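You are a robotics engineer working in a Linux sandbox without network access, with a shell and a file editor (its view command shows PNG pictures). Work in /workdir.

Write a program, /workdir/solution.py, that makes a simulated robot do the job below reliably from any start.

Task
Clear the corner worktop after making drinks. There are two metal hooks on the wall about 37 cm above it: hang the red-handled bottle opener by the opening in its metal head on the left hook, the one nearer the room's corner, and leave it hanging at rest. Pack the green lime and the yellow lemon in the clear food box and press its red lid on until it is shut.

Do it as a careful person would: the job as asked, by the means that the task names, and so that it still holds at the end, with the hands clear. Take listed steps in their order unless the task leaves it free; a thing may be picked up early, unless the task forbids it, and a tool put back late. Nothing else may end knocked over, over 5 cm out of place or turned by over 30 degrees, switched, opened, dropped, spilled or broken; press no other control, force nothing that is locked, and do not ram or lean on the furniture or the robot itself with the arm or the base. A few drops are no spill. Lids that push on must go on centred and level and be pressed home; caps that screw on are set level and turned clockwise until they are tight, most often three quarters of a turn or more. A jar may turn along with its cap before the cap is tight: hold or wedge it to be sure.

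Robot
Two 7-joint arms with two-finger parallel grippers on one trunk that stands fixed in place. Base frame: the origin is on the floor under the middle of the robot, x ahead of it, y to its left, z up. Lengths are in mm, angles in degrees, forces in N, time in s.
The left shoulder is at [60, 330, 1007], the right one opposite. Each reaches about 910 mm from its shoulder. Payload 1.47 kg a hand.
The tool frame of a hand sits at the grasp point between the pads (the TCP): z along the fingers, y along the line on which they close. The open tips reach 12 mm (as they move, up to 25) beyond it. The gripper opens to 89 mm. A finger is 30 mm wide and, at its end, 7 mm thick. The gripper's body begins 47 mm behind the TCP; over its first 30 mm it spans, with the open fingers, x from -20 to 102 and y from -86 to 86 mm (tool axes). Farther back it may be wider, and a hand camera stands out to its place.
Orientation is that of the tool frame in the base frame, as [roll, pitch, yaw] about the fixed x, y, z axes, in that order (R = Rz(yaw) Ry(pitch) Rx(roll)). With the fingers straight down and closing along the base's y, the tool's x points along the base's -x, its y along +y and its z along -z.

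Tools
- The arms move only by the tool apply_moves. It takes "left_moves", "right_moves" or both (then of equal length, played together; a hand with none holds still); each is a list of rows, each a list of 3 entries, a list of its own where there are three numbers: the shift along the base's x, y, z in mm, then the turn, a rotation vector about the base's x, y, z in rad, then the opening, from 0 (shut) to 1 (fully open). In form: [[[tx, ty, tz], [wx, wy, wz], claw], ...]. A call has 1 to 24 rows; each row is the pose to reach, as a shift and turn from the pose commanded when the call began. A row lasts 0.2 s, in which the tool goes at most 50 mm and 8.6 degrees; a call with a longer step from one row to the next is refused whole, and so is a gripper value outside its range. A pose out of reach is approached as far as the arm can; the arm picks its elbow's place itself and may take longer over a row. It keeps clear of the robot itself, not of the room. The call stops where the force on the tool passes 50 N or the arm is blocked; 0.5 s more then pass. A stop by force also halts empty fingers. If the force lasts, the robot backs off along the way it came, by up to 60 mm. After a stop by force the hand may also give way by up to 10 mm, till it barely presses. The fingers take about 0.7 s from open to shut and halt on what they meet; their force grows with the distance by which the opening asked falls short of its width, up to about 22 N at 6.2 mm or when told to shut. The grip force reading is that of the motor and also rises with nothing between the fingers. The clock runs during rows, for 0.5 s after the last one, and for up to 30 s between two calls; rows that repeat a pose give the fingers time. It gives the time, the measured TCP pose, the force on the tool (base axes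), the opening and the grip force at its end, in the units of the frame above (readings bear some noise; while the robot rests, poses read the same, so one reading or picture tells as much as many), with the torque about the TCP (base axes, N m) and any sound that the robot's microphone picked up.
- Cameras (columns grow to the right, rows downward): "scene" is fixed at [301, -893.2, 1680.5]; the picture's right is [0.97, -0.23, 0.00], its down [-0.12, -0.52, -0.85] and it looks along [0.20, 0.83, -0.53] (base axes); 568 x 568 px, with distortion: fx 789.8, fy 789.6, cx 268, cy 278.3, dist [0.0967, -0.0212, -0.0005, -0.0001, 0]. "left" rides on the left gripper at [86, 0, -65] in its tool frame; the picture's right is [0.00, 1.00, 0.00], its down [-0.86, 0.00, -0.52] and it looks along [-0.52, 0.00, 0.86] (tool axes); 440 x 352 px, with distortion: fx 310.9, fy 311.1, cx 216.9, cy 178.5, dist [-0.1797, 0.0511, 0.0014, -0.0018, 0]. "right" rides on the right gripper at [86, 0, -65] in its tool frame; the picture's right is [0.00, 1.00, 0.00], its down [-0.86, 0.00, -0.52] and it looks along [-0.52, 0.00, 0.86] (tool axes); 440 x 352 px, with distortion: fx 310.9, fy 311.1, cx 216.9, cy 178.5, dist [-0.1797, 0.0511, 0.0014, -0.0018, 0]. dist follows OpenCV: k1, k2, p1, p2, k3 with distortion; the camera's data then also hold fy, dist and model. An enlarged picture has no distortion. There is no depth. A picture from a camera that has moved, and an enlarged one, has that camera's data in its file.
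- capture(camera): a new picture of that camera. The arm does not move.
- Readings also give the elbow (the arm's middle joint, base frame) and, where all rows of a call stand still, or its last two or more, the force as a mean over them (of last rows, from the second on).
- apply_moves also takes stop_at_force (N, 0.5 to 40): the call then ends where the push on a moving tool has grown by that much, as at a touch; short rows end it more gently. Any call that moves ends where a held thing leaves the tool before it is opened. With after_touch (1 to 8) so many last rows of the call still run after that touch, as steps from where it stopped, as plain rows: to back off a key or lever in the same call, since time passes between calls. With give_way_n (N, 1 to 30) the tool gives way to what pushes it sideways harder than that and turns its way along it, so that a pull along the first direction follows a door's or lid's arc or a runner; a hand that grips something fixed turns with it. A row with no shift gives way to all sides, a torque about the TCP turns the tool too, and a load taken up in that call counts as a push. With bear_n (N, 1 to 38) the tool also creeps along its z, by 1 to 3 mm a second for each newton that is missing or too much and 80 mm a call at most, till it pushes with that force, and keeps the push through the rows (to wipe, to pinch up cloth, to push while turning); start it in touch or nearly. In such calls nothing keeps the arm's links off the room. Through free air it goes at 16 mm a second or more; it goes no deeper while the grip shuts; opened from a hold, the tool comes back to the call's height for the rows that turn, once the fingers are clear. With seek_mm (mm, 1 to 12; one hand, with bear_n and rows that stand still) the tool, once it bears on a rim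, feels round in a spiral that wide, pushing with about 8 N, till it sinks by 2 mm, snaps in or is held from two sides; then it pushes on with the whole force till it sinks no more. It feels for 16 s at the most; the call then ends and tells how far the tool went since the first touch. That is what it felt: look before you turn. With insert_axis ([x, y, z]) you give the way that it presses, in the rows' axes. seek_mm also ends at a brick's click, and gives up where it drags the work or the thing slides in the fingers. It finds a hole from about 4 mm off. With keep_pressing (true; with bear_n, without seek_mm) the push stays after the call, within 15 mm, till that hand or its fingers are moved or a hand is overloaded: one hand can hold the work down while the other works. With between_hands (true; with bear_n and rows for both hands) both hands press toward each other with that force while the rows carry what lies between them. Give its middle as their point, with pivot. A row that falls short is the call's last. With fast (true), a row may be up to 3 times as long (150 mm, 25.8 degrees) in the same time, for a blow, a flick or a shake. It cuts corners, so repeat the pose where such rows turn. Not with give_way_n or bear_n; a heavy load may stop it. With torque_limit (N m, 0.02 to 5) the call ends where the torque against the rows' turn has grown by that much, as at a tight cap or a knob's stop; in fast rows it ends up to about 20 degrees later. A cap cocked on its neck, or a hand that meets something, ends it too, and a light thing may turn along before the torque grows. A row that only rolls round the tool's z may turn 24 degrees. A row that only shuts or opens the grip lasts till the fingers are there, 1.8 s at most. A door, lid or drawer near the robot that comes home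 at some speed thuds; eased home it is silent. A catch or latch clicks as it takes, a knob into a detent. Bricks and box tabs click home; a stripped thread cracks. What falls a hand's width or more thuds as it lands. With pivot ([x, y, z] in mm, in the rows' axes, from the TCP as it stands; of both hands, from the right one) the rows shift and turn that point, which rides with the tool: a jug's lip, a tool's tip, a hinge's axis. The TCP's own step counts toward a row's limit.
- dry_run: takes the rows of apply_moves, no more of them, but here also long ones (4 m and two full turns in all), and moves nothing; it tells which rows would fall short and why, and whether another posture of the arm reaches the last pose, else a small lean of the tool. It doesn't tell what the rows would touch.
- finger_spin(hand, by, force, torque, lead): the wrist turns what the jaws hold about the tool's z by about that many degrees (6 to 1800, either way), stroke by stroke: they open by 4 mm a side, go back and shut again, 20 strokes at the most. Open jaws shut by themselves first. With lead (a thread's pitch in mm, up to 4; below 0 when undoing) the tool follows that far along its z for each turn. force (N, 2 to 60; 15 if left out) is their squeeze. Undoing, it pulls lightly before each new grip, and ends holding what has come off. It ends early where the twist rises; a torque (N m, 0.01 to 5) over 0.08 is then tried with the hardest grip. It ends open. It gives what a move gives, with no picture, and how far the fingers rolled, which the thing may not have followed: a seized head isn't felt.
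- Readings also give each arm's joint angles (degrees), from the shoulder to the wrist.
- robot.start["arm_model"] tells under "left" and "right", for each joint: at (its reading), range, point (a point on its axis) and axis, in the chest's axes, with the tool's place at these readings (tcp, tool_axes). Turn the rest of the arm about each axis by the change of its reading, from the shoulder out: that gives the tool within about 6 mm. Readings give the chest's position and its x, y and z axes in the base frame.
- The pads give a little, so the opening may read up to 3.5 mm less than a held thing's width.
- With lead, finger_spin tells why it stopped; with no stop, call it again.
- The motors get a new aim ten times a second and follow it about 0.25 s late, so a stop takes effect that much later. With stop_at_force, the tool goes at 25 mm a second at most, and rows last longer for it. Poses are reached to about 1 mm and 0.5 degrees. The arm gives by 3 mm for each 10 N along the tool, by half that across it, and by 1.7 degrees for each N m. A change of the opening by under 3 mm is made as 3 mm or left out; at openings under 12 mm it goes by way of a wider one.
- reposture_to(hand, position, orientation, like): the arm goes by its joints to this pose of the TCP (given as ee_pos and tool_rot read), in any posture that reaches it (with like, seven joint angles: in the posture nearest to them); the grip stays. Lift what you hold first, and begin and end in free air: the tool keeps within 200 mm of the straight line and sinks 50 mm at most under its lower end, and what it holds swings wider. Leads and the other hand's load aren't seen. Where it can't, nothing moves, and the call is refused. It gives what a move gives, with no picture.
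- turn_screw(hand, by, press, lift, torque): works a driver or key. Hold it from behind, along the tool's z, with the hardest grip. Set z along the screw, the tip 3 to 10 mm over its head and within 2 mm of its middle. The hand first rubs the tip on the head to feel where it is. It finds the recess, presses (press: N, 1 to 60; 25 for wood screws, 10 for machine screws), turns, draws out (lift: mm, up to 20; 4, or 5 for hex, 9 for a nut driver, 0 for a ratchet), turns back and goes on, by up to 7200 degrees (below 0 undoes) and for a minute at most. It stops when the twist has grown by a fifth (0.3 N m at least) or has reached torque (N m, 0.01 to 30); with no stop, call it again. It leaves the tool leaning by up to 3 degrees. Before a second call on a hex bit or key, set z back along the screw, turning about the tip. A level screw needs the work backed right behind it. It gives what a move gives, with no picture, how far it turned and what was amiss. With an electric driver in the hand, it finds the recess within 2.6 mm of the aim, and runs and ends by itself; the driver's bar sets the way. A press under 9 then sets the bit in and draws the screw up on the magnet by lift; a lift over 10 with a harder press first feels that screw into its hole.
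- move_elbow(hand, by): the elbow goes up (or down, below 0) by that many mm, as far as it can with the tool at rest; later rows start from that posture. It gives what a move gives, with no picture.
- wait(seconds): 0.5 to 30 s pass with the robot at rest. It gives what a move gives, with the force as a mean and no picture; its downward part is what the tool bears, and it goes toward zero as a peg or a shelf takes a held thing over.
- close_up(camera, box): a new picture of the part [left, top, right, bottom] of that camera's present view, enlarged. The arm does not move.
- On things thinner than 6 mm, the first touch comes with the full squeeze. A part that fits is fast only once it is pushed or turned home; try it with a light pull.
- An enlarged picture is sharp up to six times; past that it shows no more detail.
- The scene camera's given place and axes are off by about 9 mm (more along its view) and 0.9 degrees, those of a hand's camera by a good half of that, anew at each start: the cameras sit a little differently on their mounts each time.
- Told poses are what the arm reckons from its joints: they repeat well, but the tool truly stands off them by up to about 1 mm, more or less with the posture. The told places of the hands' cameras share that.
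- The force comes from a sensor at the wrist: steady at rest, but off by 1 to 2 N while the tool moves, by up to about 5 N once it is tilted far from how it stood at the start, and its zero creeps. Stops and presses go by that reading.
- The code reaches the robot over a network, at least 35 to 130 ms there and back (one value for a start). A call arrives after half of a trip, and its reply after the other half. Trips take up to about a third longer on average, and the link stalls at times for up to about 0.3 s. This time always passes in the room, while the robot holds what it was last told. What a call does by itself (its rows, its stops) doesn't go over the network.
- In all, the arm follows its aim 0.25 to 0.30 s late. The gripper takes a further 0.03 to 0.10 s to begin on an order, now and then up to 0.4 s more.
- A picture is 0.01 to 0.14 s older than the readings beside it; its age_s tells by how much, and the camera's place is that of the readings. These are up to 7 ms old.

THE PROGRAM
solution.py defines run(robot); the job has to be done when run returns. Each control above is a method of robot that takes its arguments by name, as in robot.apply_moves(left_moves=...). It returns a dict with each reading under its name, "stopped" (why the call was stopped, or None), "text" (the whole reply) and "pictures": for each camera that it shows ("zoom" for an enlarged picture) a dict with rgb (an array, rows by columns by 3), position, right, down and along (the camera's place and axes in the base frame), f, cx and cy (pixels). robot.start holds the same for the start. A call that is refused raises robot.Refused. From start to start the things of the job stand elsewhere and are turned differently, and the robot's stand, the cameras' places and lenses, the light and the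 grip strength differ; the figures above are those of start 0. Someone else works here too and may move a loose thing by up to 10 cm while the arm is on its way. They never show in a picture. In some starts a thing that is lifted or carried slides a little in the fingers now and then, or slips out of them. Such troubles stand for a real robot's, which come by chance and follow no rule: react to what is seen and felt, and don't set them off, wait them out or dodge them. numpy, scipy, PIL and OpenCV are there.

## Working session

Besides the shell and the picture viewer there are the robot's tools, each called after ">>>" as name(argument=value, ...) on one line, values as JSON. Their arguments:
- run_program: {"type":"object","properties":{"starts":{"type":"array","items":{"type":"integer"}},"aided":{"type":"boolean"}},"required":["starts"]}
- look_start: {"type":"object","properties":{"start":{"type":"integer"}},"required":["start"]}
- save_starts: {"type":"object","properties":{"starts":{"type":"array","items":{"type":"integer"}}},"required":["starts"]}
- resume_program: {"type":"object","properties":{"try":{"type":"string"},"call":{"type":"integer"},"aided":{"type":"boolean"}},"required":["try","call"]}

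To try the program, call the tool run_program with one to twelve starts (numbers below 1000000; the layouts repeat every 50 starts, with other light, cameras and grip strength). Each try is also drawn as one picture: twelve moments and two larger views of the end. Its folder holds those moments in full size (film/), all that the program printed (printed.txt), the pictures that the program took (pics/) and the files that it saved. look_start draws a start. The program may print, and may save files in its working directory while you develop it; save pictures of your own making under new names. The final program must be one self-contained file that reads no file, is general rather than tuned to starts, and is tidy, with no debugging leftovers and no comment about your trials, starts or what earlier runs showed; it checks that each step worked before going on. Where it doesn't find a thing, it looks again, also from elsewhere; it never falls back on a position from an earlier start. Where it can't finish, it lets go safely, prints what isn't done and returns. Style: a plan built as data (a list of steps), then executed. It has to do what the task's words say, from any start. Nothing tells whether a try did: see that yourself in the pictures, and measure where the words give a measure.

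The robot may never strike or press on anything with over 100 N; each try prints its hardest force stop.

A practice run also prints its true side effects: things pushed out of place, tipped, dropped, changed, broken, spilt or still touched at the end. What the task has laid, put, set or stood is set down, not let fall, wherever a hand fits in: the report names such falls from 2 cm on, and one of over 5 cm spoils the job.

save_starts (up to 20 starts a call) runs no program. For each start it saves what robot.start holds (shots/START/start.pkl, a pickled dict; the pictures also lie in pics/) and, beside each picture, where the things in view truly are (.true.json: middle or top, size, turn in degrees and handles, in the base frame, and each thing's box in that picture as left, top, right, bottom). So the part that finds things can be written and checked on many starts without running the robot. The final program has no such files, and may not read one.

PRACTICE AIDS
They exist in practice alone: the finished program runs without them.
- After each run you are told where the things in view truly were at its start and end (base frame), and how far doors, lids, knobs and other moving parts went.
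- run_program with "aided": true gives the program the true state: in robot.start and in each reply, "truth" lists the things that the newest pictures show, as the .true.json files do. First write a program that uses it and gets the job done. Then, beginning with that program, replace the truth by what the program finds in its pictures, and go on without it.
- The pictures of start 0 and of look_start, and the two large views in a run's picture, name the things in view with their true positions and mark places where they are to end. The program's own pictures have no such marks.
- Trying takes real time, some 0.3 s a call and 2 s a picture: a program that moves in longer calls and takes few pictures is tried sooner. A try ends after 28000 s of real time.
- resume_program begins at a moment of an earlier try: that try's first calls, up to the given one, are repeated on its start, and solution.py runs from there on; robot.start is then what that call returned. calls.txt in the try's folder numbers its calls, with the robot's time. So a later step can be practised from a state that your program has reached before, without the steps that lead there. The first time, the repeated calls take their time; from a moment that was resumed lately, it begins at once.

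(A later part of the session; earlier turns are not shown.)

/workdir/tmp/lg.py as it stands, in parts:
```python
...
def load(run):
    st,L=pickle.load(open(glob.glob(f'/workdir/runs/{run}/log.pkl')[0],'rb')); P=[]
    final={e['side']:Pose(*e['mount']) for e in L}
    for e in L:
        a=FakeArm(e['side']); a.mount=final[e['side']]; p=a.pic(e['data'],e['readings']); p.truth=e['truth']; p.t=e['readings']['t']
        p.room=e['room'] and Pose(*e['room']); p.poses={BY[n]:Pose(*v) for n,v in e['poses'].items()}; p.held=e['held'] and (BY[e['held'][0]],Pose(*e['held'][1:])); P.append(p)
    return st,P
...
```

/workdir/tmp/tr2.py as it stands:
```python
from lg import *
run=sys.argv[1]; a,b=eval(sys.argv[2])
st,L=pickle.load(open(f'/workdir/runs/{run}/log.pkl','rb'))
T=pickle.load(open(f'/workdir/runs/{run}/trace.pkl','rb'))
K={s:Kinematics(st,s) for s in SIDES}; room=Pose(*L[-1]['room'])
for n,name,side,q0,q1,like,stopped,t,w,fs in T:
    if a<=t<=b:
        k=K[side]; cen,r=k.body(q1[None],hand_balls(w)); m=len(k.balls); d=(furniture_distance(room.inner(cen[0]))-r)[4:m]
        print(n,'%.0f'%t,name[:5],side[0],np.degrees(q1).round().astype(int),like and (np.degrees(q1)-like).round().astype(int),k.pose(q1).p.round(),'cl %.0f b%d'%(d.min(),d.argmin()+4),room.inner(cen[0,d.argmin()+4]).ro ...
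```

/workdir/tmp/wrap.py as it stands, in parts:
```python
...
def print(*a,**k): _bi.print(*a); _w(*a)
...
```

```bash
cd /workdir; cat src/65_cell* src/70_handle*
```

```text
# ---------------------------------------------------------------- what the robot knows

BOX_FLOOR = 4.0
SETTLING_TIME = 0.4     # seconds for the arm to come to rest before a picture
# How far each thing may have shifted and turned in the hand, along and about its own axes.
HELD = {OPENER: (6, 1, 3, 0.15, 0.12, 0.05), LID: (5, 1, 1.5, 0.05, 0.1, 0.02),
        LIME: (3, 1.5, 3, 0, 0.1, 0.2), LEMON: (3, 1, 3, 0, 0.1, 0.1)}
LOOKOUTS = [(-270, -200), (-270, -520), (-400, -350), (-130, -130), (-130, -450), (-430, -130), (-400, -700)]


def views(target, directions, distances):
    """Ways to poses from which the camera sees a target in the part of its picture that the fingers leave free."""
    aim = (CAMERA_MOUNT @ Pose(np.zeros(3), turn(0.12 * X))).inverse()
    ways = []
    for direction, distance, roll in product(unit(directions), distances, np.arange(12) * np.pi / 6):
        camera = Pose(target - distance * direction, axes(direction, np.cross(direction, Z + 0.01 * X)) @ about(2, roll))
        ways.append(((distance - distances[0]) / 200, [camera @ aim]))
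    return ways


def lies_flat(thing, pose):
    return abs(pose.p[2] - WORKTOP_HEIGHT - thing.half[2]) < 6 and pose.R[2, 2] > 0.995


class Cell:
    """The robot, and what it has found out about its surroundings."""

    def __init__(self, robot):
        self.robot, self.readings = robot, dict(robot.start)
        self.rng = np.random.default_rng(0)
        self.arms = {side: Arm(self, side) for side in SIDES}
        self.overviews = [Picture(robot.start["pictures"][side], self.arms[side]) for side in SIDES]
        self.room = None
        self.hook = None        # the middle of the hook's plate, with the room's axes
        self.poses = {}         # where each thing was last seen
        self.missing = {}       # where things were last that have to be searched for
        self.tries = Counter()  # how often each hold has been tried, and each thing searched for in vain
        self.set_places = {thing: [] for thing in THINGS}   # where things have been set down
        self.slips = 0          # how often something has slipped out of a hand
        self.wariness = 0.0     # how much more room the walls are given since the hand has met them
        self.box_home = None    # where the box stood before it was dragged
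        self.shut = False       # whether the lid has snapped shut and not popped open since

    @property
    def ready(self):
        """The arms whose cameras have been measured."""
        return [arm for arm in self.arms.values() if arm.mount is not CAMERA_MOUNT]

    def call(self, name, **arguments):
        reply = getattr(self.robot, name)(**arguments)
        self.readings.update(reply)
        heard = reply.get("heard") or ""
        if "snap" in heard or "pop" in heard:
            self.shut = heard.rfind("snap") > heard.rfind("pop")
        return reply

    def lose(self, thing, pose):
        self.poses.pop(thing, None)
        self.missing[thing] = pose

    def in_box(self, point):
        return BOX in self.poses and bool((np.abs(self.poses[BOX].inner(point)) < (70, 35, 25)).all())

    def laid(self, thing, pose):
        """The pose in which a thing lies flat at this place."""
        floor = WORKTOP_HEIGHT + BOX_FLOOR * (thing not in (BOX, LID) and self.in_box(pose.p))
        return thing.lying(level([*pose.p[:2], floor + thing.half[2]], pose.yaw))

    def clearances(self, balls, ignore=()):
        """The room between balls and the walls, and between them and the loose things."""
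        points, radii = balls[..., :3], balls[..., 3]
        walls = furniture_distance(self.room.inner(points) + 6 * Z) - radii
        loose = [thing.distance(pose.inner(points)) - radii for thing, pose in self.poses.items() if thing not in ignore]
        return walls.min(), np.min(loose, initial=FAR)

    def look(self, arm):
        """Take a picture, and measure in it how the load sits in the hand."""
        time.sleep(SETTLING_TIME)
        arm.call("capture", camera=arm.side)
        picture = Picture(self.readings["pictures"][arm.side], arm)
        if thing := arm.held:
            found = max((fit([picture], thing.parts, arm.pose @ arm.in_hand, HELD[thing], reach, thing.roughness)
                         for reach in (4, 9, 16)), key=lambda f: f.support)
            if found.support > 0.4:
                arm.in_hand = arm.pose.inverse() @ found.pose
            elif thing not in FRUIT:
                raise Setback(f"the {thing.name} does not sit in the hand as it should")
            picture.hide(thing.parts, arm.pose @ arm.in_hand)
        return picture

    def spot(self, picture, thing, least=SURE):
        """Look for a thing in a picture and note where it is. Tells whether it was seen."""
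        last = self.poses.get(thing)
        if last and not lies_flat(thing, last):
            found = fit([picture], thing.parts, last, np.divide(LOOSE, 4), 8, thing.roughness)
        else:
            guesses = filter(None, [last, search(picture, thing, self.room).pose])
            found = flat_fit([picture], thing, [self.laid(thing, guess) for guess in guesses], 8)
        if found.merit < least:
            return False
        self.poses[thing] = found.pose
        if last and thing not in (OPENER, LID) and found.pose.R[:, 0] @ last.R[:, 0] < 0:
            self.poses[thing] = found.pose @ level(np.zeros(3), np.pi)
        return True

    def survey(self, picture, but):
        """Note anew where the things lie that a picture happens to show."""
        for thing, pose in list(self.poses.items()):
            if thing is not but and lies_flat(thing, pose):
                self.spot(picture, thing, 0.75)

    def look_from(self, ways_for, target):
        """Take a picture with the arm that is at work or else the nearer one, whichever gets to one of its ways."""
        arms = sorted(self.ready, key=lambda arm: (arm.resting, np.linalg.norm(arm.kin.shoulder - target)))
        for arm in arms:
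            try:
                arm.move(ways_for(arm))
                if arm.width < 60:
                    arm.grip(70)
                return self.look(arm)
            except Setback:
                if arm is arms[-1]:
                    raise

    def look_down(self, target, distances=(330, 400), unlike=None):
        """Take a picture of a place on the worktop, if need be from another side than an earlier one."""
        def ways_for(arm):
            outward = unit((target - arm.kin.shoulder) * [1, 1, 0])
            slants = [(0.3, 0), (0.7, 0)] + [(0, 0), (0.6, -1.1), (0.6, 1.1), (1.2, -0.3), (1.2, 0.3)] * bool(unlike)
            directions = [unit(slope * about(2, swing) @ outward - Z) for slope, swing in slants]
            novel = [d for d in directions if not unlike or d @ unit(target - unlike.camera.p) < 0.91]
            return views(target, novel, distances)

        return self.look_from(ways_for, target)

    def inspect(self, thing, place):
        """Look at a place from two sides, and note the thing if it is there, be it flat or leaning."""
        first = self.look_down(place, (260, 330, 400))
        pictures = [first, self.look_down(place, (260, 330, 400), first)]
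        guesses = [self.laid(thing, search(picture, thing, self.room).pose) for picture in pictures]
        found = flat_fit(pictures, thing, guesses, 8)
        if thing is not BOX and found.merit < 0.9:
            aloft = search_aloft(pictures, thing, self.room, self.rng)
            found = aloft if aloft.merit > found.merit + 0.12 else found
        if found.merit > SURE:
            self.poses[thing] = found.pose

    def find(self, thing):
        """Unless it is known where a thing is, look for it: first where it last was, then all over the worktop."""
        targets = [self.room.outer([x, y, 20]) for x, y in LOOKOUTS]
        if thing in self.missing:
            x, y, _ = self.room.inner(self.missing[thing].p)
            targets.insert(0, self.room.outer([min(x, -100), min(y, -100), 20]))
        while thing not in self.poses:
            if not targets or self.tries[thing] > 2:
                self.tries[thing] += 1
                raise Setback(f"the {thing.name} is nowhere to be seen")
            picture = self.look_down(targets.pop(0))
            self.survey(picture, thing)
            found = search(picture, thing, self.room)
            if found.merit > 0.9:
                self.spot(picture, thing)
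            elif found.merit > 0.2:
                self.inspect(thing, found.pose.p)


# ---------------------------------------------------------------- picking up and setting down

LIFT = 85.0
OVERSHOOT = 6.0         # how far a move that feels for a touch aims beyond it
LONGEST_PULL = 90.0
HANDY_PLACE = np.array([480.0, 50, WORKTOP_HEIGHT])
# Where on each thing the finger tips may bear to draw it nearer, the best place first.
DRAG_POINTS = {BOX: [(0, 0, -26)], LID: [(0, 0, 4)], LIME: [(0, 0, 23)], LEMON: [(0, 0, 28)],
               OPENER: [(53, 0, -6), (-15, 0, 10)]}


@dataclass(eq=False)
class Hold:
    """A way to grip a thing."""
    cost: float
    tool: Pose              # in the thing's frame
    width: float            # how far the fingers must open to get round it
    twist: Pose             # how the shutting fingers turn or shift it

    @property
    def in_hand(self):
        return self.tool.inverse() @ self.twist


def leaning_holds(thing, point, depth, rolls, pitches, skews):
    """Holds with the finger tips up to depth beyond a point of the thing, but clear of the worktop."""
    point = np.array(point, float)
    for roll, pitch, skew in product(*({*angles, *np.negative(angles)} for angles in (rolls, pitches, skews))):
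        slant = np.radians(skew) * (thing is OPENER)
        width = (thing.width + 31 * abs(np.sin(slant))) / np.cos(slant)
        fingers = np.vstack([hand_balls(width + more) for more in (0, 10)])
        for yaw in (skew, skew + 180):
            R = Rotation.from_euler("ZXY", [yaw, roll, pitch], degrees=True).as_matrix() @ FINGERS_DOWN
            tool = Pose(point, R).backed(tip_reach(thing.width) - depth)
            balls = moved(tool, fingers)
            short = max((balls[:, 3] - balls[:, 2]).max() + 1.3 - thing.half[2], 0) / -R[2, 2]
            if short <= max(depth - 3, 0):
                cost = 0.05 * abs(roll) + 0.06 * abs(pitch) + (skew != 0) + 0.03 * abs(skew)
                yield Hold(cost, tool.backed(short), width, level(point, slant) @ Pose(-point))


@cache
def holds(thing):
    if thing is OPENER:
        return list(leaning_holds(thing, (-15, 0, 0), 9.5, (0, 10), (0, 15, 30, 45), (0, 20, 40)))
    if thing is LID:
        # By the rim. The outer finger has to meet it first: the inner one would tip the lid and ride over the rim.
        rim = [Hold(hold.cost, hold.tool, hold.width + 6, Pose(-3 * side * Y))
               for x, side in product((12, -12), (-1, 1))
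               for hold in leaning_holds(thing, (x, 39.5 * side, 5), 0, (0,), (0, 12), (0,))]
        return [hold for hold in rim if hold.in_hand.p[0] < 0]
    return list(leaning_holds(thing, (0, 0, 0), 8, (0, 15, 30), (0, 12, 30, 45), (0, 30, 60) if thing is LIME else (0,)))


def approach(tool):
    """The poses on the way to a grip, and the one to which the thing is lifted."""
    return [tool.backed(50).shifted(65 * Z), tool.backed(50), tool, tool.shifted(LIFT * Z)]


@dataclass
class Grasp:
    arm: Arm
    hold: Hold
    opening: float


def crowding(cell, tool, opening, ignore, more_balls=NO_LOAD):
    """What it costs that the hand comes near to walls and loose things on its way to this pose."""
    balls = [moved(tool.backed(distance), hand_balls(opening)) for distance in (0, 15, 30, 50)]
    walls, loose = np.subtract(cell.clearances(np.vstack(balls + [more_balls]), ignore), (cell.wariness, 0))
    return 0.1 * (max(7 - walls, 0) ** 2 + max(5 - loose, 0) ** 2) if walls > 3 and loose > -6 else np.inf


def hold_crowding(cell, thing, hold, opening):
    pose = cell.poses[thing]
    swept = moved(pose.shifted(3 * Z) @ hold.twist, thing.balls) if hold.twist.yaw else NO_LOAD
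    return crowding(cell, pose @ hold.tool, opening, [thing], swept)


def choose_grasp(cell, thing, onward):
    """The best grasp from which the thing can go one of the ways that onward gives for its pose in the hand."""
    options = []
    for hold in holds(thing):
        crowd, spare = min((hold_crowding(cell, thing, hold, hold.width + spare) + (22 - spare) / 8, spare)
                           for spare in (22, 15, 10))
        options.append((hold.cost + crowd + cell.tries[hold] / 2, hold, hold.width + spare))
    least, best = np.inf, None
    for cost, hold, opening in sorted(options, key=lambda option: option[0]):
        ways = None
        for arm in cell.ready:
            if cost + 2 * GOOD_POSTURE >= least:
                return best
            reach, posture = Space(arm, opening, NO_LOAD).best_posture(approach(cell.poses[thing] @ hold.tool), arm.q)
            if cost + reach < least:
                ways = onward(hold.in_hand) if ways is None else ways
                loaded = Space(arm, thing.width, moved(hold.in_hand, thing.balls))
                more, poses, _ = loaded.best_way(ways, posture, least - cost - reach)
                if poses:
                    least, best = cost + reach + more, Grasp(arm, hold, opening)
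    return best


def stays(cell, arm, thing, within):
    """Look at a thing and what lies near it. Tells whether it is still within that many mm of where it was."""
    picture, before = cell.look(arm), cell.poses[thing]
    cell.survey(picture, thing)
    if not cell.spot(picture, thing):
        cell.lose(thing, before)
        return False
    distance, angle = cell.poses[thing].gap(before)
    return distance < within and angle < 0.5


def take(cell, thing, grasp):
    """Grip and lift a thing. Tells whether that was done; it is not if the thing has been moved."""
    arm, hold = grasp.arm, grasp.hold
    crowd = hold_crowding(cell, thing, hold, grasp.opening)
    arm.grip(grasp.opening)
    way_out = arm.move([(0, approach(cell.poses[thing] @ hold.tool))])[:1]
    try:
        for within in (15, 8):
            if not stays(cell, arm, thing, within) or hold_crowding(cell, thing, hold, grasp.opening) > crowd + 2:
                return False
            above, near, tool, lifted = approach(cell.poses[thing] @ hold.tool)
            if not arm.can_follow([near, tool, lifted]):
                return False
            way_out = [near, above]
            if arm.feel(near, 5, 10) > 2.5:
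                raise Setback(f"something is in the way above the {thing.name}")
        cell.tries[hold] += 1
        overshoot = 0 if thing is not LID else OVERSHOOT if lies_flat(LID, cell.poses[LID]) else 1.5
        if arm.feel(tool.backed(-overshoot), 1.5 if thing is LID else 4) > overshoot + 4:
            cell.wariness = min(cell.wariness + 4, 12)
            raise Setback(f"the fingers do not get round the {thing.name}")
        arm.grip(0)
        if not 0.75 < arm.width / thing.width < 1.3:
            arm.grip(grasp.opening)
            cell.lose(thing, cell.poses[thing])
            raise Setback(f"the fingers did not catch the {thing.name}")
        arm.held, arm.in_hand = thing, arm.pose.inverse() @ cell.poses.pop(thing) @ hold.twist
        way_out = [arm.pose.shifted(LIFT * Z)]
    finally:
        arm.retreat(way_out, 22)
    return True


def let_go(cell, arm, spare):
    """Open the hand by that much. Tells whether there was room for that."""
    cell.poses[arm.held], arm.held = arm.pose @ arm.in_hand, None
    arm.grip(min(arm.width + spare, FULL_OPENING))
    return arm.width > arm.aim - 2


def back_away(arm):
    arm.retreat(approach(arm.pose)[1::-1])


def brink(cell, poses):
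    """What it costs to carry a thing through these poses, so near to the worktop's front edge."""
    room = min(cell.room.inner(pose.p)[0] for pose in poses) + WORKTOP_DEPTH
    return 6 * ramp(room, 150, 25) if room > 25 else np.inf


def setting_ways(cell, thing, in_hand):
    """Ways to set a thing down on a free place of the worktop where it is easy to take again."""
    ways = []
    for x, y, yaw in product(range(-430, -150, 40), range(-650, -130, 40), np.arange(8) * np.pi / 4):
        pose = thing.lying(level(cell.room.outer([x, y, thing.half[2]]), yaw))
        free = cell.clearances(moved(pose, thing.balls), [thing])[1]
        if free > 20:
            tool = pose @ in_hand.inverse()
            cost = np.linalg.norm(pose.p - HANDY_PLACE) / 100 + max(60 - free, 0) / 20
            cost += (thing is OPENER) * (1 - np.cos(yaw - cell.room.yaw))
            cost += 2 * sum(pose.gap(other)[0] < 60 and pose.gap(other)[1] < 1 for other in cell.set_places[thing])
            ways.append((cost, [tool.shifted(LIFT * Z), tool]))
    ways.sort(key=lambda way: way[0])
    return [(cost + crowding(cell, poses[-1], thing.width + 16, [thing]), poses) for cost, poses in ways[:96]]


def set_down(cell, arm):
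    """Lower the load onto a free place, or where there is no way to one, straight down, and let go on touch."""
    thing = arm.held
    try:
        arm.move(setting_ways(cell, thing, arm.in_hand))
    except Setback:
        if not arm.held:
            raise
    height = (arm.pose @ arm.in_hand).p[2] - WORKTOP_HEIGHT - thing.half[2]
    arm.feel(arm.pose.shifted(-(height + 2 * OVERSHOOT) * Z), 2)
    let_go(cell, arm, 16)
    back_away(arm)
    cell.poses[thing] = cell.laid(thing, cell.poses[thing])
    cell.set_places[thing].append(cell.poses[thing])


def handiest_arm(cell, ways):
    """The arm that is best placed to go one of the ways with shut, empty fingers."""
    return min(cell.ready, key=lambda arm: Space(arm, 0, NO_LOAD).best_way(ways, arm.q)[0] + arm.resting)


def handy_pull(cell, thing):
    """A shift that draws a thing toward the robot, or off what it leans on, and past its neighbours."""
    pose = cell.poses[thing]
    gap = cell.room.outer(np.clip(cell.room.inner(HANDY_PLACE), -400, -200)) - pose.p
    if thing is LID and pose.R[2, 2] < 0.95:
        gap = 90 * pose.R[:, 2]
    pull = gap * [1, 1, 0] * min(1, LONGEST_PULL / np.linalg.norm(gap[:2]))

    def bumps(swing):
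        swept = np.array([moved(pose.shifted(part * about(2, swing) @ pull), thing.balls) for part in (0.5, 1)])
        return abs(swing) + max(15 - cell.clearances(swept, [thing, *FRUIT] if thing is BOX else [thing])[1], 0) / 10

    return about(2, min((0, -0.4, 0.4, -0.8, 0.8), key=bumps)) @ pull


def dragging_ways(cell, thing, pull):
    ways = []
    for lean, swing, quarters in product((0.2, 0.45, 0.75), np.arange(8) * np.pi / 4, range(4)):
        R = about(2, swing) @ about(1, lean) @ about(2, quarters * np.pi / 2) @ FINGERS_DOWN
        balls = moved(Pose(np.zeros(3), R), hand_balls(0))
        lowest = balls[balls[:, 2] < balls[:, 2].min() + 0.1].mean(axis=0)
        for rank, point in enumerate(DRAG_POINTS[thing]):
            tool = Pose(cell.poses[thing].outer(point) - lowest[:3] + lowest[3] * Z, R)
            crowd = crowding(cell, tool.shifted(3 * Z), 0, FRUIT if thing is BOX else [thing])
            ways.append((lean + crowd + 4 * rank + quarters % 2,
                         approach(tool)[:3] + approach(tool.shifted(pull))[2::-1]))
    return ways


def drag(cell, thing, pull):
    """Shift a thing under the tips of the shut fingers. Tells whether that was done; not if it has been moved."""
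    ways = dragging_ways(cell, thing, pull)
    arm = handiest_arm(cell, ways)
    arm.grip(0)
    near, start = arm.move(ways)[1:3]
    pose = cell.poses[thing]
    if not stays(cell, arm, thing, 6):
        return False
    try:
        cell.lose(thing, pose)
        arm.feel(near, 3, 10)
        arm.feel(start.backed(-OVERSHOOT), 2)
        arm.rows([arm.pose] * 2 + arm.pose.steps(arm.pose.shifted(pull), 5, 1), bear_n=5)
        cell.lose(thing, pose.shifted(pull))
    finally:
        back_away(arm)
    return True


def pick_up(cell, thing, onward):
    """Pick a thing up so that it can go its way. If no grasp allows that, move it to a handier place first."""
    for count in range(7):
        cell.find(thing)
        suited = choose_grasp(cell, thing, onward)
        grasp = suited or choose_grasp(cell, thing, partial(setting_ways, cell, thing))
        if grasp is None or count == 4:
            drag(cell, thing, handy_pull(cell, thing))
        elif take(cell, thing, grasp):
            if suited:
                return grasp.arm
            set_down(cell, grasp.arm)
    raise Setback(f"the {thing.name} could not be picked up")
```

```bash
cd /workdir; cat src/80_steps*
```

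```text
# ---------------------------------------------------------------- getting one's bearings

def find_corner(cell):
    if cell.room:
        for arm in cell.arms.values():
            arm.glide(Pose(arm.pose.p, turn(0.3 * Z) @ arm.pose.R))
            arm.rest = arm.q
            cell.overviews.append(cell.look(arm))
    found = find_room(cell.overviews)
    cell.room = found.pose
    if found.support < 0.15:
        raise Setback("the corner of the worktop is not to be made out")


def ready_arm(side, cell):
    """Measure where the arm's camera sits, look the corner over with it and choose a place for the arm to rest."""
    arm, room = cell.arms[side], cell.room
    arm.grip(FULL_OPENING)
    y = {"left": -200, "right": -420}[side] + cell.rng.uniform(-60, 60)
    arm.move(views(room.outer([0, y, 240]), [room.R @ [1, s, -0.2] for s in (0, 0.4)], (280, 380, 480))
             + views(room.outer([y / 2 - 130, 0, 240]), [room.R @ [s, 1, -0.2] for s in (0.4, 1)], (280, 380)))
    found = measure_mount(cell.look(arm))
    arm.mount = found.pose if found.support > SURE else CAMERA_MOUNT
    if found.support <= SURE:
        raise Setback(f"the {side} fingers are not to be made out")
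    slants = [room.R @ [x, y, -1] for x, y in ((0.5, 0.5), (0.6, 0), (1, 0.5), (1, 0))]
    arm.move(views(room.outer([-200, -200, 0]), slants, (480, 560)))
    cell.overviews.append(cell.look(arm))
    cell.room = fit_room([picture for picture in cell.overviews if picture.arm in cell.ready], room, 25).pose
    outward = 1 if side == "left" else -1
    arm.move([(0, [Pose(np.array([x, outward * y, 1300.0]), axes(-Z, -X))]) for x, y in ((250, 350), (200, 280))])
    arm.rest = arm.q


def find_things(cell):
    if not cell.ready:
        raise Setback("neither arm is ready")
    for thing, picture in product(THINGS, cell.overviews):
        if thing not in cell.poses:
            cell.spot(picture, thing, 0.7)


# ---------------------------------------------------------------- the bottle opener

RING_BAR = 67.0         # where, along the opener, its head bears on the hook
HANGING = Pose(np.array([-20.0, 0, -114]), axes(-X, Z))
# The head's way onto the hook, from the middle of the plate: into the wall, up, and the opener's lean in degrees.
THREADING = [(-80, 5, 55), (-22, -5, 55), (-22, -40, 55), (-21, -41, 32), (-21, -41, 8), (-20, -56, 8)]


def find_left_hook(cell):
    room = cell.room

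    def look_at(target, slants, distance):
        ways = views(target, [room.R @ [1, y, z] for y, z in product(slants, (0, -0.3))], [distance])
        return cell.look_from(lambda arm: ways, target)

    middle = room.outer([0, cell.rng.uniform(-380, -320), 410])
    plates = find_hooks(look_at(middle, (0, -0.3, 0.3), 430), room)
    if not plates or plates[0].gap(plates[-1])[0] < 100:
        raise Setback("the two hooks are not to be seen")
    pictures = [look_at(plates[0].p, slants, 200) for slants in ((-0.5, -0.2), (0.3, 0.6))]
    found = fit(pictures, PLATE.parts, plates[0], ON_WALL, 10, PLATE.roughness)
    if found.merit < SURE:
        raise Setback("the left hook is not to be made out")
    cell.hook = Pose(found.pose.p, room.R)
    cell.room = room @ Pose((room.inner(found.pose.p)[0] - BACK_WALL) * X)


def hanging_ways(cell, in_hand):
    if in_hand.R[0, 0] < 0:
        return []
    ways = []
    for swing in (0, -0.25, 0.25):
        poses = [cell.hook @ level([x, 0, z], swing) @ Pose(np.zeros(3), about(1, np.radians(lean)) @ HANGING.R)
                 @ Pose(-RING_BAR * X) @ in_hand.inverse() for x, z, lean in THREADING]
        if cell.clearances(np.array([moved(pose, hand_balls(45)) for pose in poses]), THINGS)[0] > 5:
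            ways.append((4 * abs(swing), poses + approach(poses[-1])[1::-1]))
    return ways


def thread(arm, way):
    """Pass the opener's head over the hook and lower it. Tells whether the hook bears it; if not, backs out."""
    way_out = []
    try:
        for before, pose in zip(way, way[1:-1]):
            way_out.insert(0, before)
            if arm.feel(pose, 3, 5) > 3:
                return False
        way_out.insert(0, way[-2])
        if arm.feel(way[-1], 1.5, 1) < 1.5:
            return False
        way_out = []
        return True
    finally:
        arm.retreat(way_out)


def hang_opener(cell):
    arm = pick_up(cell, OPENER, partial(hanging_ways, cell))
    for _ in range(3):
        arm.move(hanging_ways(cell, arm.in_hand))
        cell.look(arm)
        if thread(arm, arm.move(hanging_ways(cell, arm.in_hand))[:len(THREADING)]):
            let_go(cell, arm, 24)
            return back_away(arm)
    raise Setback("the opener does not get onto the hook")


def opener_hangs(cell):
    if OPENER in cell.poses and cell.poses[OPENER].p[2] < WORKTOP_HEIGHT + 2 * CLUTTER_HEIGHT:
        return False
    pose = cell.poses[OPENER] = cell.hook @ HANGING
    ways = views(pose.p, [cell.room.R @ [1, y, -0.3] for y in (0, -0.4, 0.4)], [260])
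    picture = cell.look_from(lambda arm: ways, pose.p)
    for count in range(20):
        found = fit([picture], OPENER.parts[:1], pose, (8, 15, 5, 0, 0.05, 0.2), 20, OPENER.roughness)
        if found.merit < SURE or found.pose.gap(cell.poses[OPENER])[0] > 25:
            break
        if count and found.pose.gap(pose)[0] < 1:
            return True
        pose, picture = found.pose, cell.look(picture.arm)
    cell.lose(OPENER, cell.missing.get(OPENER, pose))
    return False


# ---------------------------------------------------------------- the fruit

RELEASE_GAP = 6.0
# How high over the box's floor each fruit is let go: lower down, the fingers have no room to open.
RELEASE_HEIGHT = {LIME: 3.0, LEMON: 10.0}


def placings(cell, fruit, in_hand, width, height):
    """Tool poses that hold a fruit that high over the box's floor, the best for each turn of the hand: (cost, pose)."""
    box = cell.poses[BOX]
    others = [moved(box.inverse() @ cell.poses[other], other.balls) for other in FRUIT
              if other is not fruit and other in cell.poses and cell.in_box(cell.poses[other].p)]
    fingers = hand_balls(width + RELEASE_GAP)[len(PALM_BALLS):]
    places = np.mgrid[-45:46:1.5, -3:3.1:1.5, :1].reshape(3, -1).T
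    middle = (BOX_FLOOR - BOX.half[2] + fruit.half[2]) * Z
    found = []
    for yaw in np.radians([90 * k + a for k in range(4) for a in (0, 10, 37, 41, 45, 49, 53, 80)]):
        R = about(2, yaw) @ FINGERS_DOWN
        tool = Pose(middle + height * Z - R @ in_hand.p, R)
        balls = np.vstack([moved(level(middle, (tool @ in_hand).yaw), fruit.balls), moved(tool, fingers)])
        points = balls[:, :3] + places[:, None]
        distance = np.minimum.reduce([tub_distance(points)] + [ball_distance(other, points) + 1 for other in others])
        room = (distance - balls[:, 3]).min(axis=1)
        cost = 0.25 * np.maximum(3 - room, 0) ** 2
        if fruit is LIME and not others:
            cost += 0.4 * np.maximum(33 - np.abs(places[:, 0]), 0) + 4 * (abs(np.cos(yaw)) > 0.3)
        else:
            cost += 0.05 * np.maximum(np.abs(places[:, 0]) - 22, 0)
        for end in (-1, 1):
            k = np.where(end * places[:, 0] >= 0, cost - 0.001 * room, np.inf).argmin()
            if room[k] > -2.5:
                found.append((cost[k], box @ tool.shifted(places[k])))
    return found


def packing_ways(cell, fruit, in_hand, width=None, height=None):
    """Ways from a pose with a view of the box, over it and down into it."""
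    if fruit is LEMON and abs(in_hand.R[0, 0]) < 0.8:
        return []
    ways = []
    for cost, tool in placings(cell, fruit, in_hand, width or fruit.width - 2.5, height or RELEASE_HEIGHT[fruit]):
        ahead = tool.inner(cell.poses[BOX].p)[0]
        lookout = tool.shifted((LIFT + 15) * Z + (ahead - 65) * tool.R[:, 0])
        ways.append((cost - ahead / 100 + brink(cell, [lookout @ in_hand]) / 3, [lookout, tool.shifted((LIFT - 10) * Z), tool]))
    return sorted(ways, key=lambda way: way[0])[:24]


def box_stays(cell, arm, least=SURE):
    """Look at the box and what is in it. Tells whether it is about where it was; if it is not seen, looks again."""
    before = cell.poses[BOX]
    packed = {fruit: before.inverse() @ cell.poses[fruit] for fruit in FRUIT
              if fruit in cell.poses and cell.in_box(cell.poses[fruit].p)}
    picture = cell.look(arm)
    if not cell.spot(picture, BOX, least):
        arm.move([(rise / -100, [arm.pose.shifted(rise * Z)]) for rise in (140, 90, 40)])
        picture = cell.look(arm)
        if not cell.spot(picture, BOX):
            cell.lose(BOX, before)
            raise Setback("the food box is not to be seen")
        before = None
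    for fruit, pose in packed.items():
        cell.poses[fruit] = cell.poses[BOX] @ pose
        cell.spot(picture, fruit, 0.7)
    return before is not None and np.all(np.less(cell.poses[BOX].gap(before), (12, 0.12)))


def lower_into_box(cell, arm, height):
    """Lower a fruit into the box and let go. Tells whether that was done; if not, it is held over the box again."""
    fruit = arm.held
    way = arm.move(packing_ways(cell, fruit, arm.in_hand, arm.width, height))
    for stage, least in ((1, SURE), (2, 0.45)):
        if not box_stays(cell, arm, least):
            return False
        ways = packing_ways(cell, fruit, arm.in_hand, arm.width, height) or [(0, way)]
        way = min(ways, key=lambda other: other[0] + np.dot(other[1][-1].gap(way[-1]), (0.05, 3)))[1]
        arm.move([(0, way[1:])])
    try:
        if arm.feel(way[-1], 2.5) > 7:
            return False
        if not let_go(cell, arm, RELEASE_GAP):
            arm.grip(0)
            arm.held = fruit
            del cell.poses[fruit]
        return not arm.held
    finally:
        arm.retreat([way[1]])


def fetch_box(cell, things):
    """See that the box stands where an arm can bring each of the things to it."""
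    def choices(thing):
        onward = partial(covering_ways, cell) if thing is LID else partial(packing_ways, cell, thing)
        return [(hold.in_hand, onward(hold.in_hand)) for hold in holds(thing) if hold.cost == 0]

    def in_reach(thing):
        return any(Space(arm, thing.width, moved(in_hand, thing.balls)).best_way(ways, arm.q)[1]
                   for in_hand, ways in choices(thing) for arm in cell.ready)

    for _ in range(5):
        cell.find(BOX)
        if not any(ways for _, ways in choices(things[0])):
            raise Setback(f"the food box has no room for the {things[0].name}")
        if all(map(in_reach, things)):
            return
        before = cell.poses[BOX]
        if drag(cell, BOX, handy_pull(cell, BOX)):
            cell.box_home = cell.box_home or before
    raise Setback("the food box stays out of reach")


def pack(fruit, cell):
    fetch_box(cell, (fruit, LID))
    arm = pick_up(cell, fruit, partial(packing_ways, cell, fruit))
    if not any(lower_into_box(cell, arm, RELEASE_HEIGHT[fruit] + more) for more in (0, 0, 3, 6, 12)):
        raise Setback(f"the {fruit.name} does not get down into the box")
    cell.poses[fruit] = cell.laid(fruit, cell.poses[fruit])


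def is_packed(fruit, cell):
    """Whether the fruit lies in the box, and if it is the first, leaves room for the second."""
    cell.find(BOX)
    picture = cell.look_down(cell.poses[BOX].p, (240, 290))
    cell.survey(picture, fruit)
    for thing in (BOX, fruit):
        if not cell.spot(picture, thing):
            cell.lose(thing, cell.poses.get(thing) or cell.missing[thing])
            cell.find(thing)
    if not cell.in_box(cell.poses[fruit].p):
        return False
    if LEMON in cell.poses and cell.in_box(cell.poses[LEMON].p):
        return True
    upright = min(holds(LEMON), key=lambda hold: hold.cost)
    return any(cost < 2 for cost, _ in placings(cell, LEMON, upright.in_hand, LEMON.width - 2.5, RELEASE_HEIGHT[LEMON]))


# ---------------------------------------------------------------- the lid

SEATED = 31.0           # the lid's middle above the box's, when it lies on but is not yet shut
RECESS = 4.4            # the floor of the lid's recess above its middle
LID_HINGE = np.array([0, 47.0, -3])     # where the lid's free side meets the box's rim
# The lid's way onto the box: how far beyond its place, how high, and how many degrees its held side is raised.
# From a view of the box it comes down beyond it and is drawn on: its tabs and its free side square the box up.
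COVERING = [(92, 80, 0), (58, 24, 8), (58, 2.5, 8), (-3, 2.5, 8), (-2.3, 2.5, 0), (-2.3, -OVERSHOOT, 0)]


def covering_ways(cell, in_hand):
    in_hand = in_hand @ level(np.zeros(3), np.pi * (in_hand.inverse().p[1] > 0))
    ways = [[cell.poses[BOX] @ level(SEATED * Z, yaw) @ Pose(LID_HINGE + [0, y, z], turn(-np.radians(raised) * X))
             @ Pose(-LID_HINGE) for y, z, raised in COVERING] for yaw in (0, np.pi)]
    return [(brink(cell, poses), [pose @ in_hand.inverse() for pose in poses]) for poses in ways]


def slide_lid_on(cell, arm):
    """Lay the lid on the box and let go. Tells whether that was done; if not, it is held over the box again."""
    arm.move(covering_ways(cell, arm.in_hand))
    if not box_stays(cell, arm, 0.5):
        return False
    way = min((poses for _, poses in covering_ways(cell, arm.in_hand)), key=lambda poses: poses[0].gap(arm.pose)[1])
    arm.glide(way[1])
    try:
        if any(arm.feel(pose, 5, 4) > 4 for pose in way[2:-1]) or abs(arm.feel(way[-1], 2, 2) - OVERSHOOT) > 3:
            return False
        cell.look(arm)
        if (arm.pose @ arm.in_hand).R[2, 2] < np.cos(0.05):
            return False
        let_go(cell, arm, 12)
        return True
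    finally:
        arm.retreat([arm.pose.shifted(LIFT * Z)])


def put_lid_on(cell):
    fetch_box(cell, (LID,))
    arm = pick_up(cell, LID, partial(covering_ways, cell))
    if not any(slide_lid_on(cell, arm) for _ in range(4)):
        raise Setback("the lid does not settle on the box")


def lid_lies_on(cell):
    if BOX in cell.poses:
        seated = cell.poses[BOX] @ Pose(SEATED * Z)
        picture = cell.look_down(seated.p, (220, 280))
        found = best_fit([picture], LID, either_way(LID, seated), (12, 12, 2, 0.05, 0.05, 0.15), 20)
        off = seated.inner(found.pose.p)
        if found.merit > SURE and np.all(np.abs(off) < (8, 12, 5)) and found.pose.R[2, 2] > np.cos(0.06):
            cell.poses[LID], cell.poses[BOX] = found.pose, cell.laid(BOX, found.pose)
            return True
    if LID in cell.poses and not lies_flat(LID, cell.poses[LID]):
        cell.lose(LID, cell.poses[LID])
    return False


def press_lid(cell):
    """Press the lid's middle with the shut fingers, harder each time, till it snaps and stays shut."""
    top = cell.poses[BOX].outer((SEATED + RECESS) * Z)
    tools = [Pose(top, about(2, yaw) @ FINGERS_DOWN).backed(tip_reach(0)) for yaw in np.arange(8) * np.pi / 4]
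    ways = [(0, [tool.backed(50), tool.backed(-OVERSHOOT)]) for tool in tools]
    arm = handiest_arm(cell, ways)
    arm.grip(0)
    above, deepest = arm.move(ways)
    if not stays(cell, arm, LID, 8):
        raise Setback("the food box has been moved")
    try:
        for forces in ((20, 30, 38), (38,), (38,), (38,)):
            if abs(arm.feel(deepest, 2, 2) - OVERSHOOT) > 4:
                raise Setback("the lid does not lie level on the box")
            for force in forces:
                if not cell.shut:
                    arm.rows([arm.pose] * 12, bear_n=force)
            arm.glide(deepest.backed(25), 3)
            arm.call("wait", seconds=2)
            if cell.shut:
                return
        raise Setback("the lid does not stay shut")
    finally:
        arm.retreat([above.backed(30)])


def put_box_back(cell):
    """If the box had to be drawn to a handier place, slide it back by its lid."""
    if not cell.box_home:
        return
    for _ in range(5):
        if not lid_lies_on(cell):
            cell.find(LID)
            cell.poses[BOX] = cell.laid(BOX, cell.poses[LID])
        before = cell.poses[BOX]
        gap = (cell.box_home.p - before.p) * [1, 1, 0]
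        if np.linalg.norm(gap) < 30:
            return
        pull = unit(gap) * min(np.linalg.norm(gap) - 10, LONGEST_PULL)
        if drag(cell, LID, pull):
            cell.poses[BOX] = before.shifted(pull)
    raise Setback("the food box does not get back to its place")


def withdraw_hands(cell):
    for arm in sorted(cell.arms.values(), key=lambda arm: arm.resting):
        arm.withdraw()


# ---------------------------------------------------------------- the plan

@dataclass
class Step:
    name: str
    act: Callable
    check: Callable = None      # a look at the result, where the act does not check it itself
    needs: str = None           # the step that must have worked before
    may_undo: bool = False      # whether a failure calls that earlier step into doubt


PLAN = [
    Step("find the corner", find_corner),
    Step("ready the right arm", partial(ready_arm, "right"), needs="find the corner"),
    Step("ready the left arm", partial(ready_arm, "left"), needs="find the corner"),
    Step("look the worktop over", find_things, needs="find the corner"),
    Step("find the left hook", find_left_hook, needs="look the worktop over"),
    Step("hang the bottle opener", hang_opener, opener_hangs, "find the left hook"),
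    Step("pack the lime", partial(pack, LIME), partial(is_packed, LIME), "look the worktop over"),
    Step("pack the lemon", partial(pack, LEMON), partial(is_packed, LEMON), "pack the lime", True),
    Step("put the lid on", put_lid_on, lid_lies_on, "pack the lemon"),
    Step("press the lid shut", press_lid, needs="put the lid on", may_undo=True),
    Step("put the food box back", put_box_back, needs="press the lid shut"),
    Step("withdraw the hands", withdraw_hands, needs="find the corner"),
]
ATTEMPTS = 6
SPARE_ATTEMPTS = 18     # for attempts that end because something slips out of the hand


def tried(action, *arguments):
    """Do something, and say what stood in the way if it did not work. Tells whether it worked."""
    try:
        return action(*arguments) is not False
    except Exception as setback:
        print(f"Setback: {setback}.")
        return False


def attempt(cell, action):
    """Try an action, and set down what a hand still holds afterward."""
    worked = tried(action, cell)
    for arm in cell.arms.values():
        if arm.held:
            tried(set_down, cell, arm)
    return worked


def carry_out(cell, step):
    earlier = next((other for other in PLAN if other.name == step.needs), None)
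    count, slips = 0, cell.slips
    while count < ATTEMPTS + min(cell.slips - slips, SPARE_ATTEMPTS):
        count += 1
        worked = attempt(cell, step.act)
        if attempt(cell, step.check) if step.check else worked:
            return True
        if step.may_undo and not attempt(cell, earlier.check) and not carry_out(cell, earlier):
            break
    return False


def run(robot):
    cell, done = Cell(robot), {None}
    for step in PLAN:
        if step.needs in done and carry_out(cell, step):
            done.add(step.name)
        else:
            print(f"Not done: {step.name}.")
```

```bash
cd /workdir/tmp; export OMP_NUM_THREADS=1; python tr2.py 038_start47 14,32 | cut -c1-170 | head -50; W=170 ./d 038_start47 | head -30
```

```text
8 14 apply r [  22  -39   -1   89   -1  130 -159] None [ 199. -280. 1301.] cl 207 b25 [-628. -782.  758.] 
9 16 apply l [  51  -24  -17   82   -8  121 -148] None [ 315.  233. 1287.] cl 17 b14 [-708.  -57.  596.] 
10 18 repos l [  49  -26   -8   94  -10   91 -142] [-1  0  0  0  0  0  0] [ 371.  130. 1291.] cl 34 b14 [-710.  -83.  591.] 
11 19 repos l [  48  -20   -9   95   -8   84 -137] [-2  0  1  0  1  0  0] [ 416.   95. 1257.] cl 39 b13 [-700.  -98.  559.] 
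12 20 repos l [  45  -12  -13  106   -3   51 -125] [-3  0  2  0  1  0 -1] [ 526.   56. 1197.] cl 41 b12 [-695. -104.  522.] 
13 22 repos l [  41   -6  -16  118    2   18 -113] [-4  0  4  0  1  0 -1] [ 612.   77. 1141.] cl 45 b12 [-672. -119.  511.] 
14 23 repos l [  37    1  -19  130    6  -16 -101] [-6  0  6  0  2  0 -1] [ 655.  152. 1096.] cl 47 b11 [-688. -115.  500.] 
15 26 repos l [  76   73 -105  136  -32  -65    6] [ 36  66 -75  -6 -41 -16  93] [ 640.  256. 1075.] cl 93 b22 [-413. -159.  381.] 
16 30 repos l [  99   -6  -95  124 -117   21   78] [  27  -67   -9   -6 -113   82   62] [ 658.  307. 1029.] cl -5 b13 [-623.  -72.  493.] stopped (left hand): the arm w
17 31 apply l [  99   -6  -95  124 -117   21   78] None [ 658.  307. 1029.] cl -6 b13 [-623.  -71.  493.] 
  71.8 STEP hang the bottle opener (real 58s, call 42)
  71.8 grasp bottle opener ('left', [-0.05, 0.01, -1.0], 'k0', 'o44') 0.6s
  85.5 #7 lime seen 0.84/0.77 [571.9 383.9 823. ] moved 6 err [1.9 -3.1 0. ] -32°
  85.5 #7 bottle opener seen 0.91/1.00 [710. 330.1 809.2] moved 2 err [-3. 0.1 -2.8] -1°
  89.9 #8 bottle opener seen 0.86/1.00 [710.5 330.3 809. ] moved 1 err [-2.5 0.3 -3. ] -0°
  99.0 ! apply_moves stopped in row 4 (left hand): the held thing left the tool; the commanded pose is now the measured one None
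Setback: the bottle opener slipped out of the hand.
 129.6 #12 inspect bottle opener 0.90 (array([710.4, 329.6, 809.7]), 'tilt 3', 'err [-3.6 0.6 -2.3] -0°')
 129.6 grasp bottle opener ('left', [0.0, 0.18, -0.98], 'k0', 'o44') 0.8s
 138.3 #13 bottle opener seen 0.91/1.00 [711.1 329.3 809.3] moved 1 err [-2.9 0.3 -2.7] -0°
 142.6 #14 bottle opener seen 0.86/1.00 [711.8 329.8 809.2] moved 1 err [-2.2 0.8 -2.8] 0°
 151.9 ! apply_moves stopped in row 4 (left hand): the held thing left the tool; the commanded pose is now the measured one None
Setback: the bottle opener slipped out of the hand.
 181.6 #18 inspect bottle opener 0.90 (array([697.6, 303.4, 808.6]), 'tilt 3', 'err [-0.4 0.4 -2.4] 1°')
 181.6 grasp bottle opener ('left', [-0.03, 0.04, -1.0], 'k0', 'o44') 0.4s
 193.0 #19 bottle opener seen 0.89/1.00 [696.5 305.4 809.3] moved 2 err [-1.5 2.4 -1.7] 1°
 197.3 #20 bottle opener seen 0.85/1.00 [695.9 305.2 809.2] moved 1 err [-2.1 2.2 -1.8] 1°
 210.3 #21 in hand 0.66 [11. -0.1 18.1] [-167.8 -3.8 -13.1] w 21.6 err [-1.6 0.8 -5.2] -0°
 227.2 feel left 8.4 [-0.1 -0.1 8.4] [775.8 217.5 1094.8] [-1.5 -0.5 4.5]
 228.6 let go bottle opener True w 21.1->44.9 [792.2 210.4 1106.2] in box [-1.6 -0.5 3.3]
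 241.1 STEP pack the lime (real 208s, call 136)
 241.1 grasp lime ('left', [0.0, 0.0, -1.0], 'k0', 'o68') 1.3s
 253.2 #24 lime seen 0.97/1.00 [570.1 386.1 823.4] moved 5 err [0.1 -0.9 0.4] -6°
 254.9 grasp lime ('left', [0.0, 0.0, -1.0], 'k0', 'o68') 0.8s
 263.6 #25 lime seen 0.94/1.00 [569.4 384.4 823.1] moved 2 err [-0.6 -2.6 0.1] -2°
 268.4 #26 lime seen 0.91/1.00 [569.6 383.2 822.9] moved 1 err [-0.4 -3.8 -0.1] -1°
 280.5 #27 in hand 0.64 [-2.2 -0.6 16.6] [6.4 -176.7 -0.4] w 43.6 err [1.1 -0.4 -2.3] -2°
 280.5 #27 food box seen 1.00/0.47 [657.3 116.8 829.4] moved 3 err [-0.7 -0.2 -0.6] 0°
 282.4 #28 in hand 0.62 [-3.1 -0.4 17.5] [5.7 -176.4 -0.4] w 43.6 err [-0.4 -0.1 -3.8] -1°
 282.4 #28 food box seen 0.99/0.70 [658. 116.6 829. ] moved 1 err [-0. -0.4 -1. ] 0°
```

```bash
cd /workdir/tmp; cat tr2.py; cat wrap.py | head -60; ls ../runs/*/trace.pkl | wc -l; python -c "
import pickle
s=pickle.load(open('../shots/0/start.pkl','rb'))
print(s['arm_model']['left']['range'])"
```

```text
from lg import *
run=sys.argv[1]; a,b=eval(sys.argv[2])
st,L=pickle.load(open(f'/workdir/runs/{run}/log.pkl','rb'))
T=pickle.load(open(f'/workdir/runs/{run}/trace.pkl','rb'))
K={s:Kinematics(st,s) for s in SIDES}; room=Pose(*L[-1]['room'])
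for n,name,side,q0,q1,like,stopped,t,w,fs in T:
    if a<=t<=b:
        k=K[side]; cen,r=k.body(q1[None],hand_balls(w)); m=len(k.balls); d=(furniture_distance(room.inner(cen[0]))-r)[4:m]
        print(n,'%.0f'%t,name[:5],side[0],np.degrees(q1).round().astype(int),like and (np.degrees(q1)-like).round().astype(int),k.pose(q1).p.round(),'cl %.0f b%d'%(d.min(),d.argmin()+4),room.inner(cen[0,d.argmin()+4]).round(),(stopped or '')[:30])


# ================================================================ development wrapper
import pickle as _pk, time as _tm, traceback as _tb
np.set_printoptions(precision=1,suppress=True,linewidth=170)
_LOG=[]; _TRUE={}; _T0=_tm.time(); _STATES=[]; _TRACE=[]; _N=[0]
import re as _re, builtins as _bi
_F=open('dev.txt','w')
def _w(*a): _F.write(_re.sub(r'(?<=\S) +',' ',' '.join(map(str,a))).replace('[ ','[')+'\n'); _F.flush()
def print(*a,**k): _bi.print(*a); _w(*a)
def _p(c,*a): _w('%6.1f'%c.readings['t'],*a)
_call=Cell.call
def _call2(s,name,**kw):
    _N[0]+=1; was={x:a.q for x,a in s.arms.items()}
    try: rep=_call(s,name,**kw)
    except s.robot.Refused as e: _p(s,'   REFUSED',name,str(e)[:150]); raise
    for x,a in s.arms.items():
        if x+'_moves' in kw or kw.get('hand')==x:
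            _TRACE.append((_N[0],name,x,was[x],a.q,kw.get('like'),rep.get('stopped'),s.readings['t'],a.width,'stop_at_force' in kw))
            if s.room:
                cen,r=a.kin.body(a.q[None],hand_balls(a.width)); n=len(a.kin.balls); d=(furniture_distance(s.room.inner(cen[0]))-r)[4:n]
                if d.min()<5 or 'blocked' in (rep.get('stopped') or ''): _p(s,'   near %.0f'%d.min(),x,'ball',d.argmin()+4,np.degrees(a.q).round())
    if name=='capture':
        _TRUE.clear(); _TRUE.update({t['name']:t for t in rep.get('truth') or []})
        a=s.arms[kw['camera']]
        _LOG.append(dict(data=rep['pictures'][a.side],side=a.side,readings={k:v for k,v in s.readings.items() if k not in('pictures','truth','arm_model')},truth=dict(_TRUE),
            mount=(a.mount.p,a.mount.R),room=s.room and (s.room.p,s.room.R),poses={t.name:(p.p,p.R) for t,p in s.poses.items()},held=a.held and (a.held.name,a.in_hand.p,a.in_hand.R)))
    elif rep.get('heard') or (rep.get('stopped') and 'as much as was asked' not in rep['stopped']): _p(s,'   !',name,rep.get('stopped'),rep.get('heard'))
    if 'bear_n' in kw:
        a=s.arms['left' if 'left_moves' in kw else 'right']; _p(s,'   bear',kw['bear_n'],a.pose.p,a.read('force'))
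    return rep
Cell.call=_call2
def _err(th,pose):
    t=_TRUE.get(th.name)
    if not t or 'centre' not in t: return ''
    return 'err %s %.0f°'%(pose.p-t['centre'],np.degrees(wrap(pose.yaw-np.radians(t['yaw']),2*np.pi if th is OPENER else np.pi)))
_fit=fit; _last=[]
def fit(*a,**k):
    f=_fit(*a,**k); _last.append(f); del _last[:-3]; return f
_bf=best_fit
def best_fit(*a,**k):
    f=_bf(*a,**k); _last.append(f); return f
_spot=Cell.spot
def _spot2(s,pic,th,*a):
    old=s.poses.get(th); ok=_spot(s,pic,th,*a); f=_last[-1]
    quiet=a and a[0]>.72 and (not ok or (old and f.pose.gap(old)[0]<4))
    if not quiet and (ok or not a or a[0]<.6): _p(s,'    #%d'%(len(_LOG)-1),th.name,'seen' if ok else 'NOT SEEN','%.2f/%.2f'%(f.support,f.seen),f.pose.p,'moved %.0f'%f.pose.gap(old)[0] if old else '',_err(th,f.pose))
    return ok
Cell.spot=_spot2
_insp=Cell.inspect
def _insp2(s,th,place):
    _insp(s,th,place); f=_last[-1]; q=s.poses.get(th)
    _p(s,'    #%d'%(len(_LOG)-1),'inspect',th.name,'%.2f'%f.merit,q and (q.p,'tilt %.0f'%np.degrees(np.arccos(min(q.R[2,2],1))),_err(th,q)))
Cell.inspect=_insp2
_look=Cell.look
def _look2(s,arm,*a,**k):
    try: return _look(s,arm,*a,**k)
    finally:
        if arm.held: _p(s,'    #%d'%(len(_LOG)-1),'in hand %.2f'%max(f.support for f in _last[-3:]),arm.in_hand.p,np.degrees(turn_vector(arm.in_hand.R)),'w',arm.width,_err(arm.held,arm.pose@arm.in_hand))
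Cell.look=_look2
26
[[-175.0, 175.0], [-116.0, 118.0], [-175.0, 175.0], [-3.0, 181.0], [-175.0, 175.0], [-95.0, 178.0], [-175.0, 175.0]]
```

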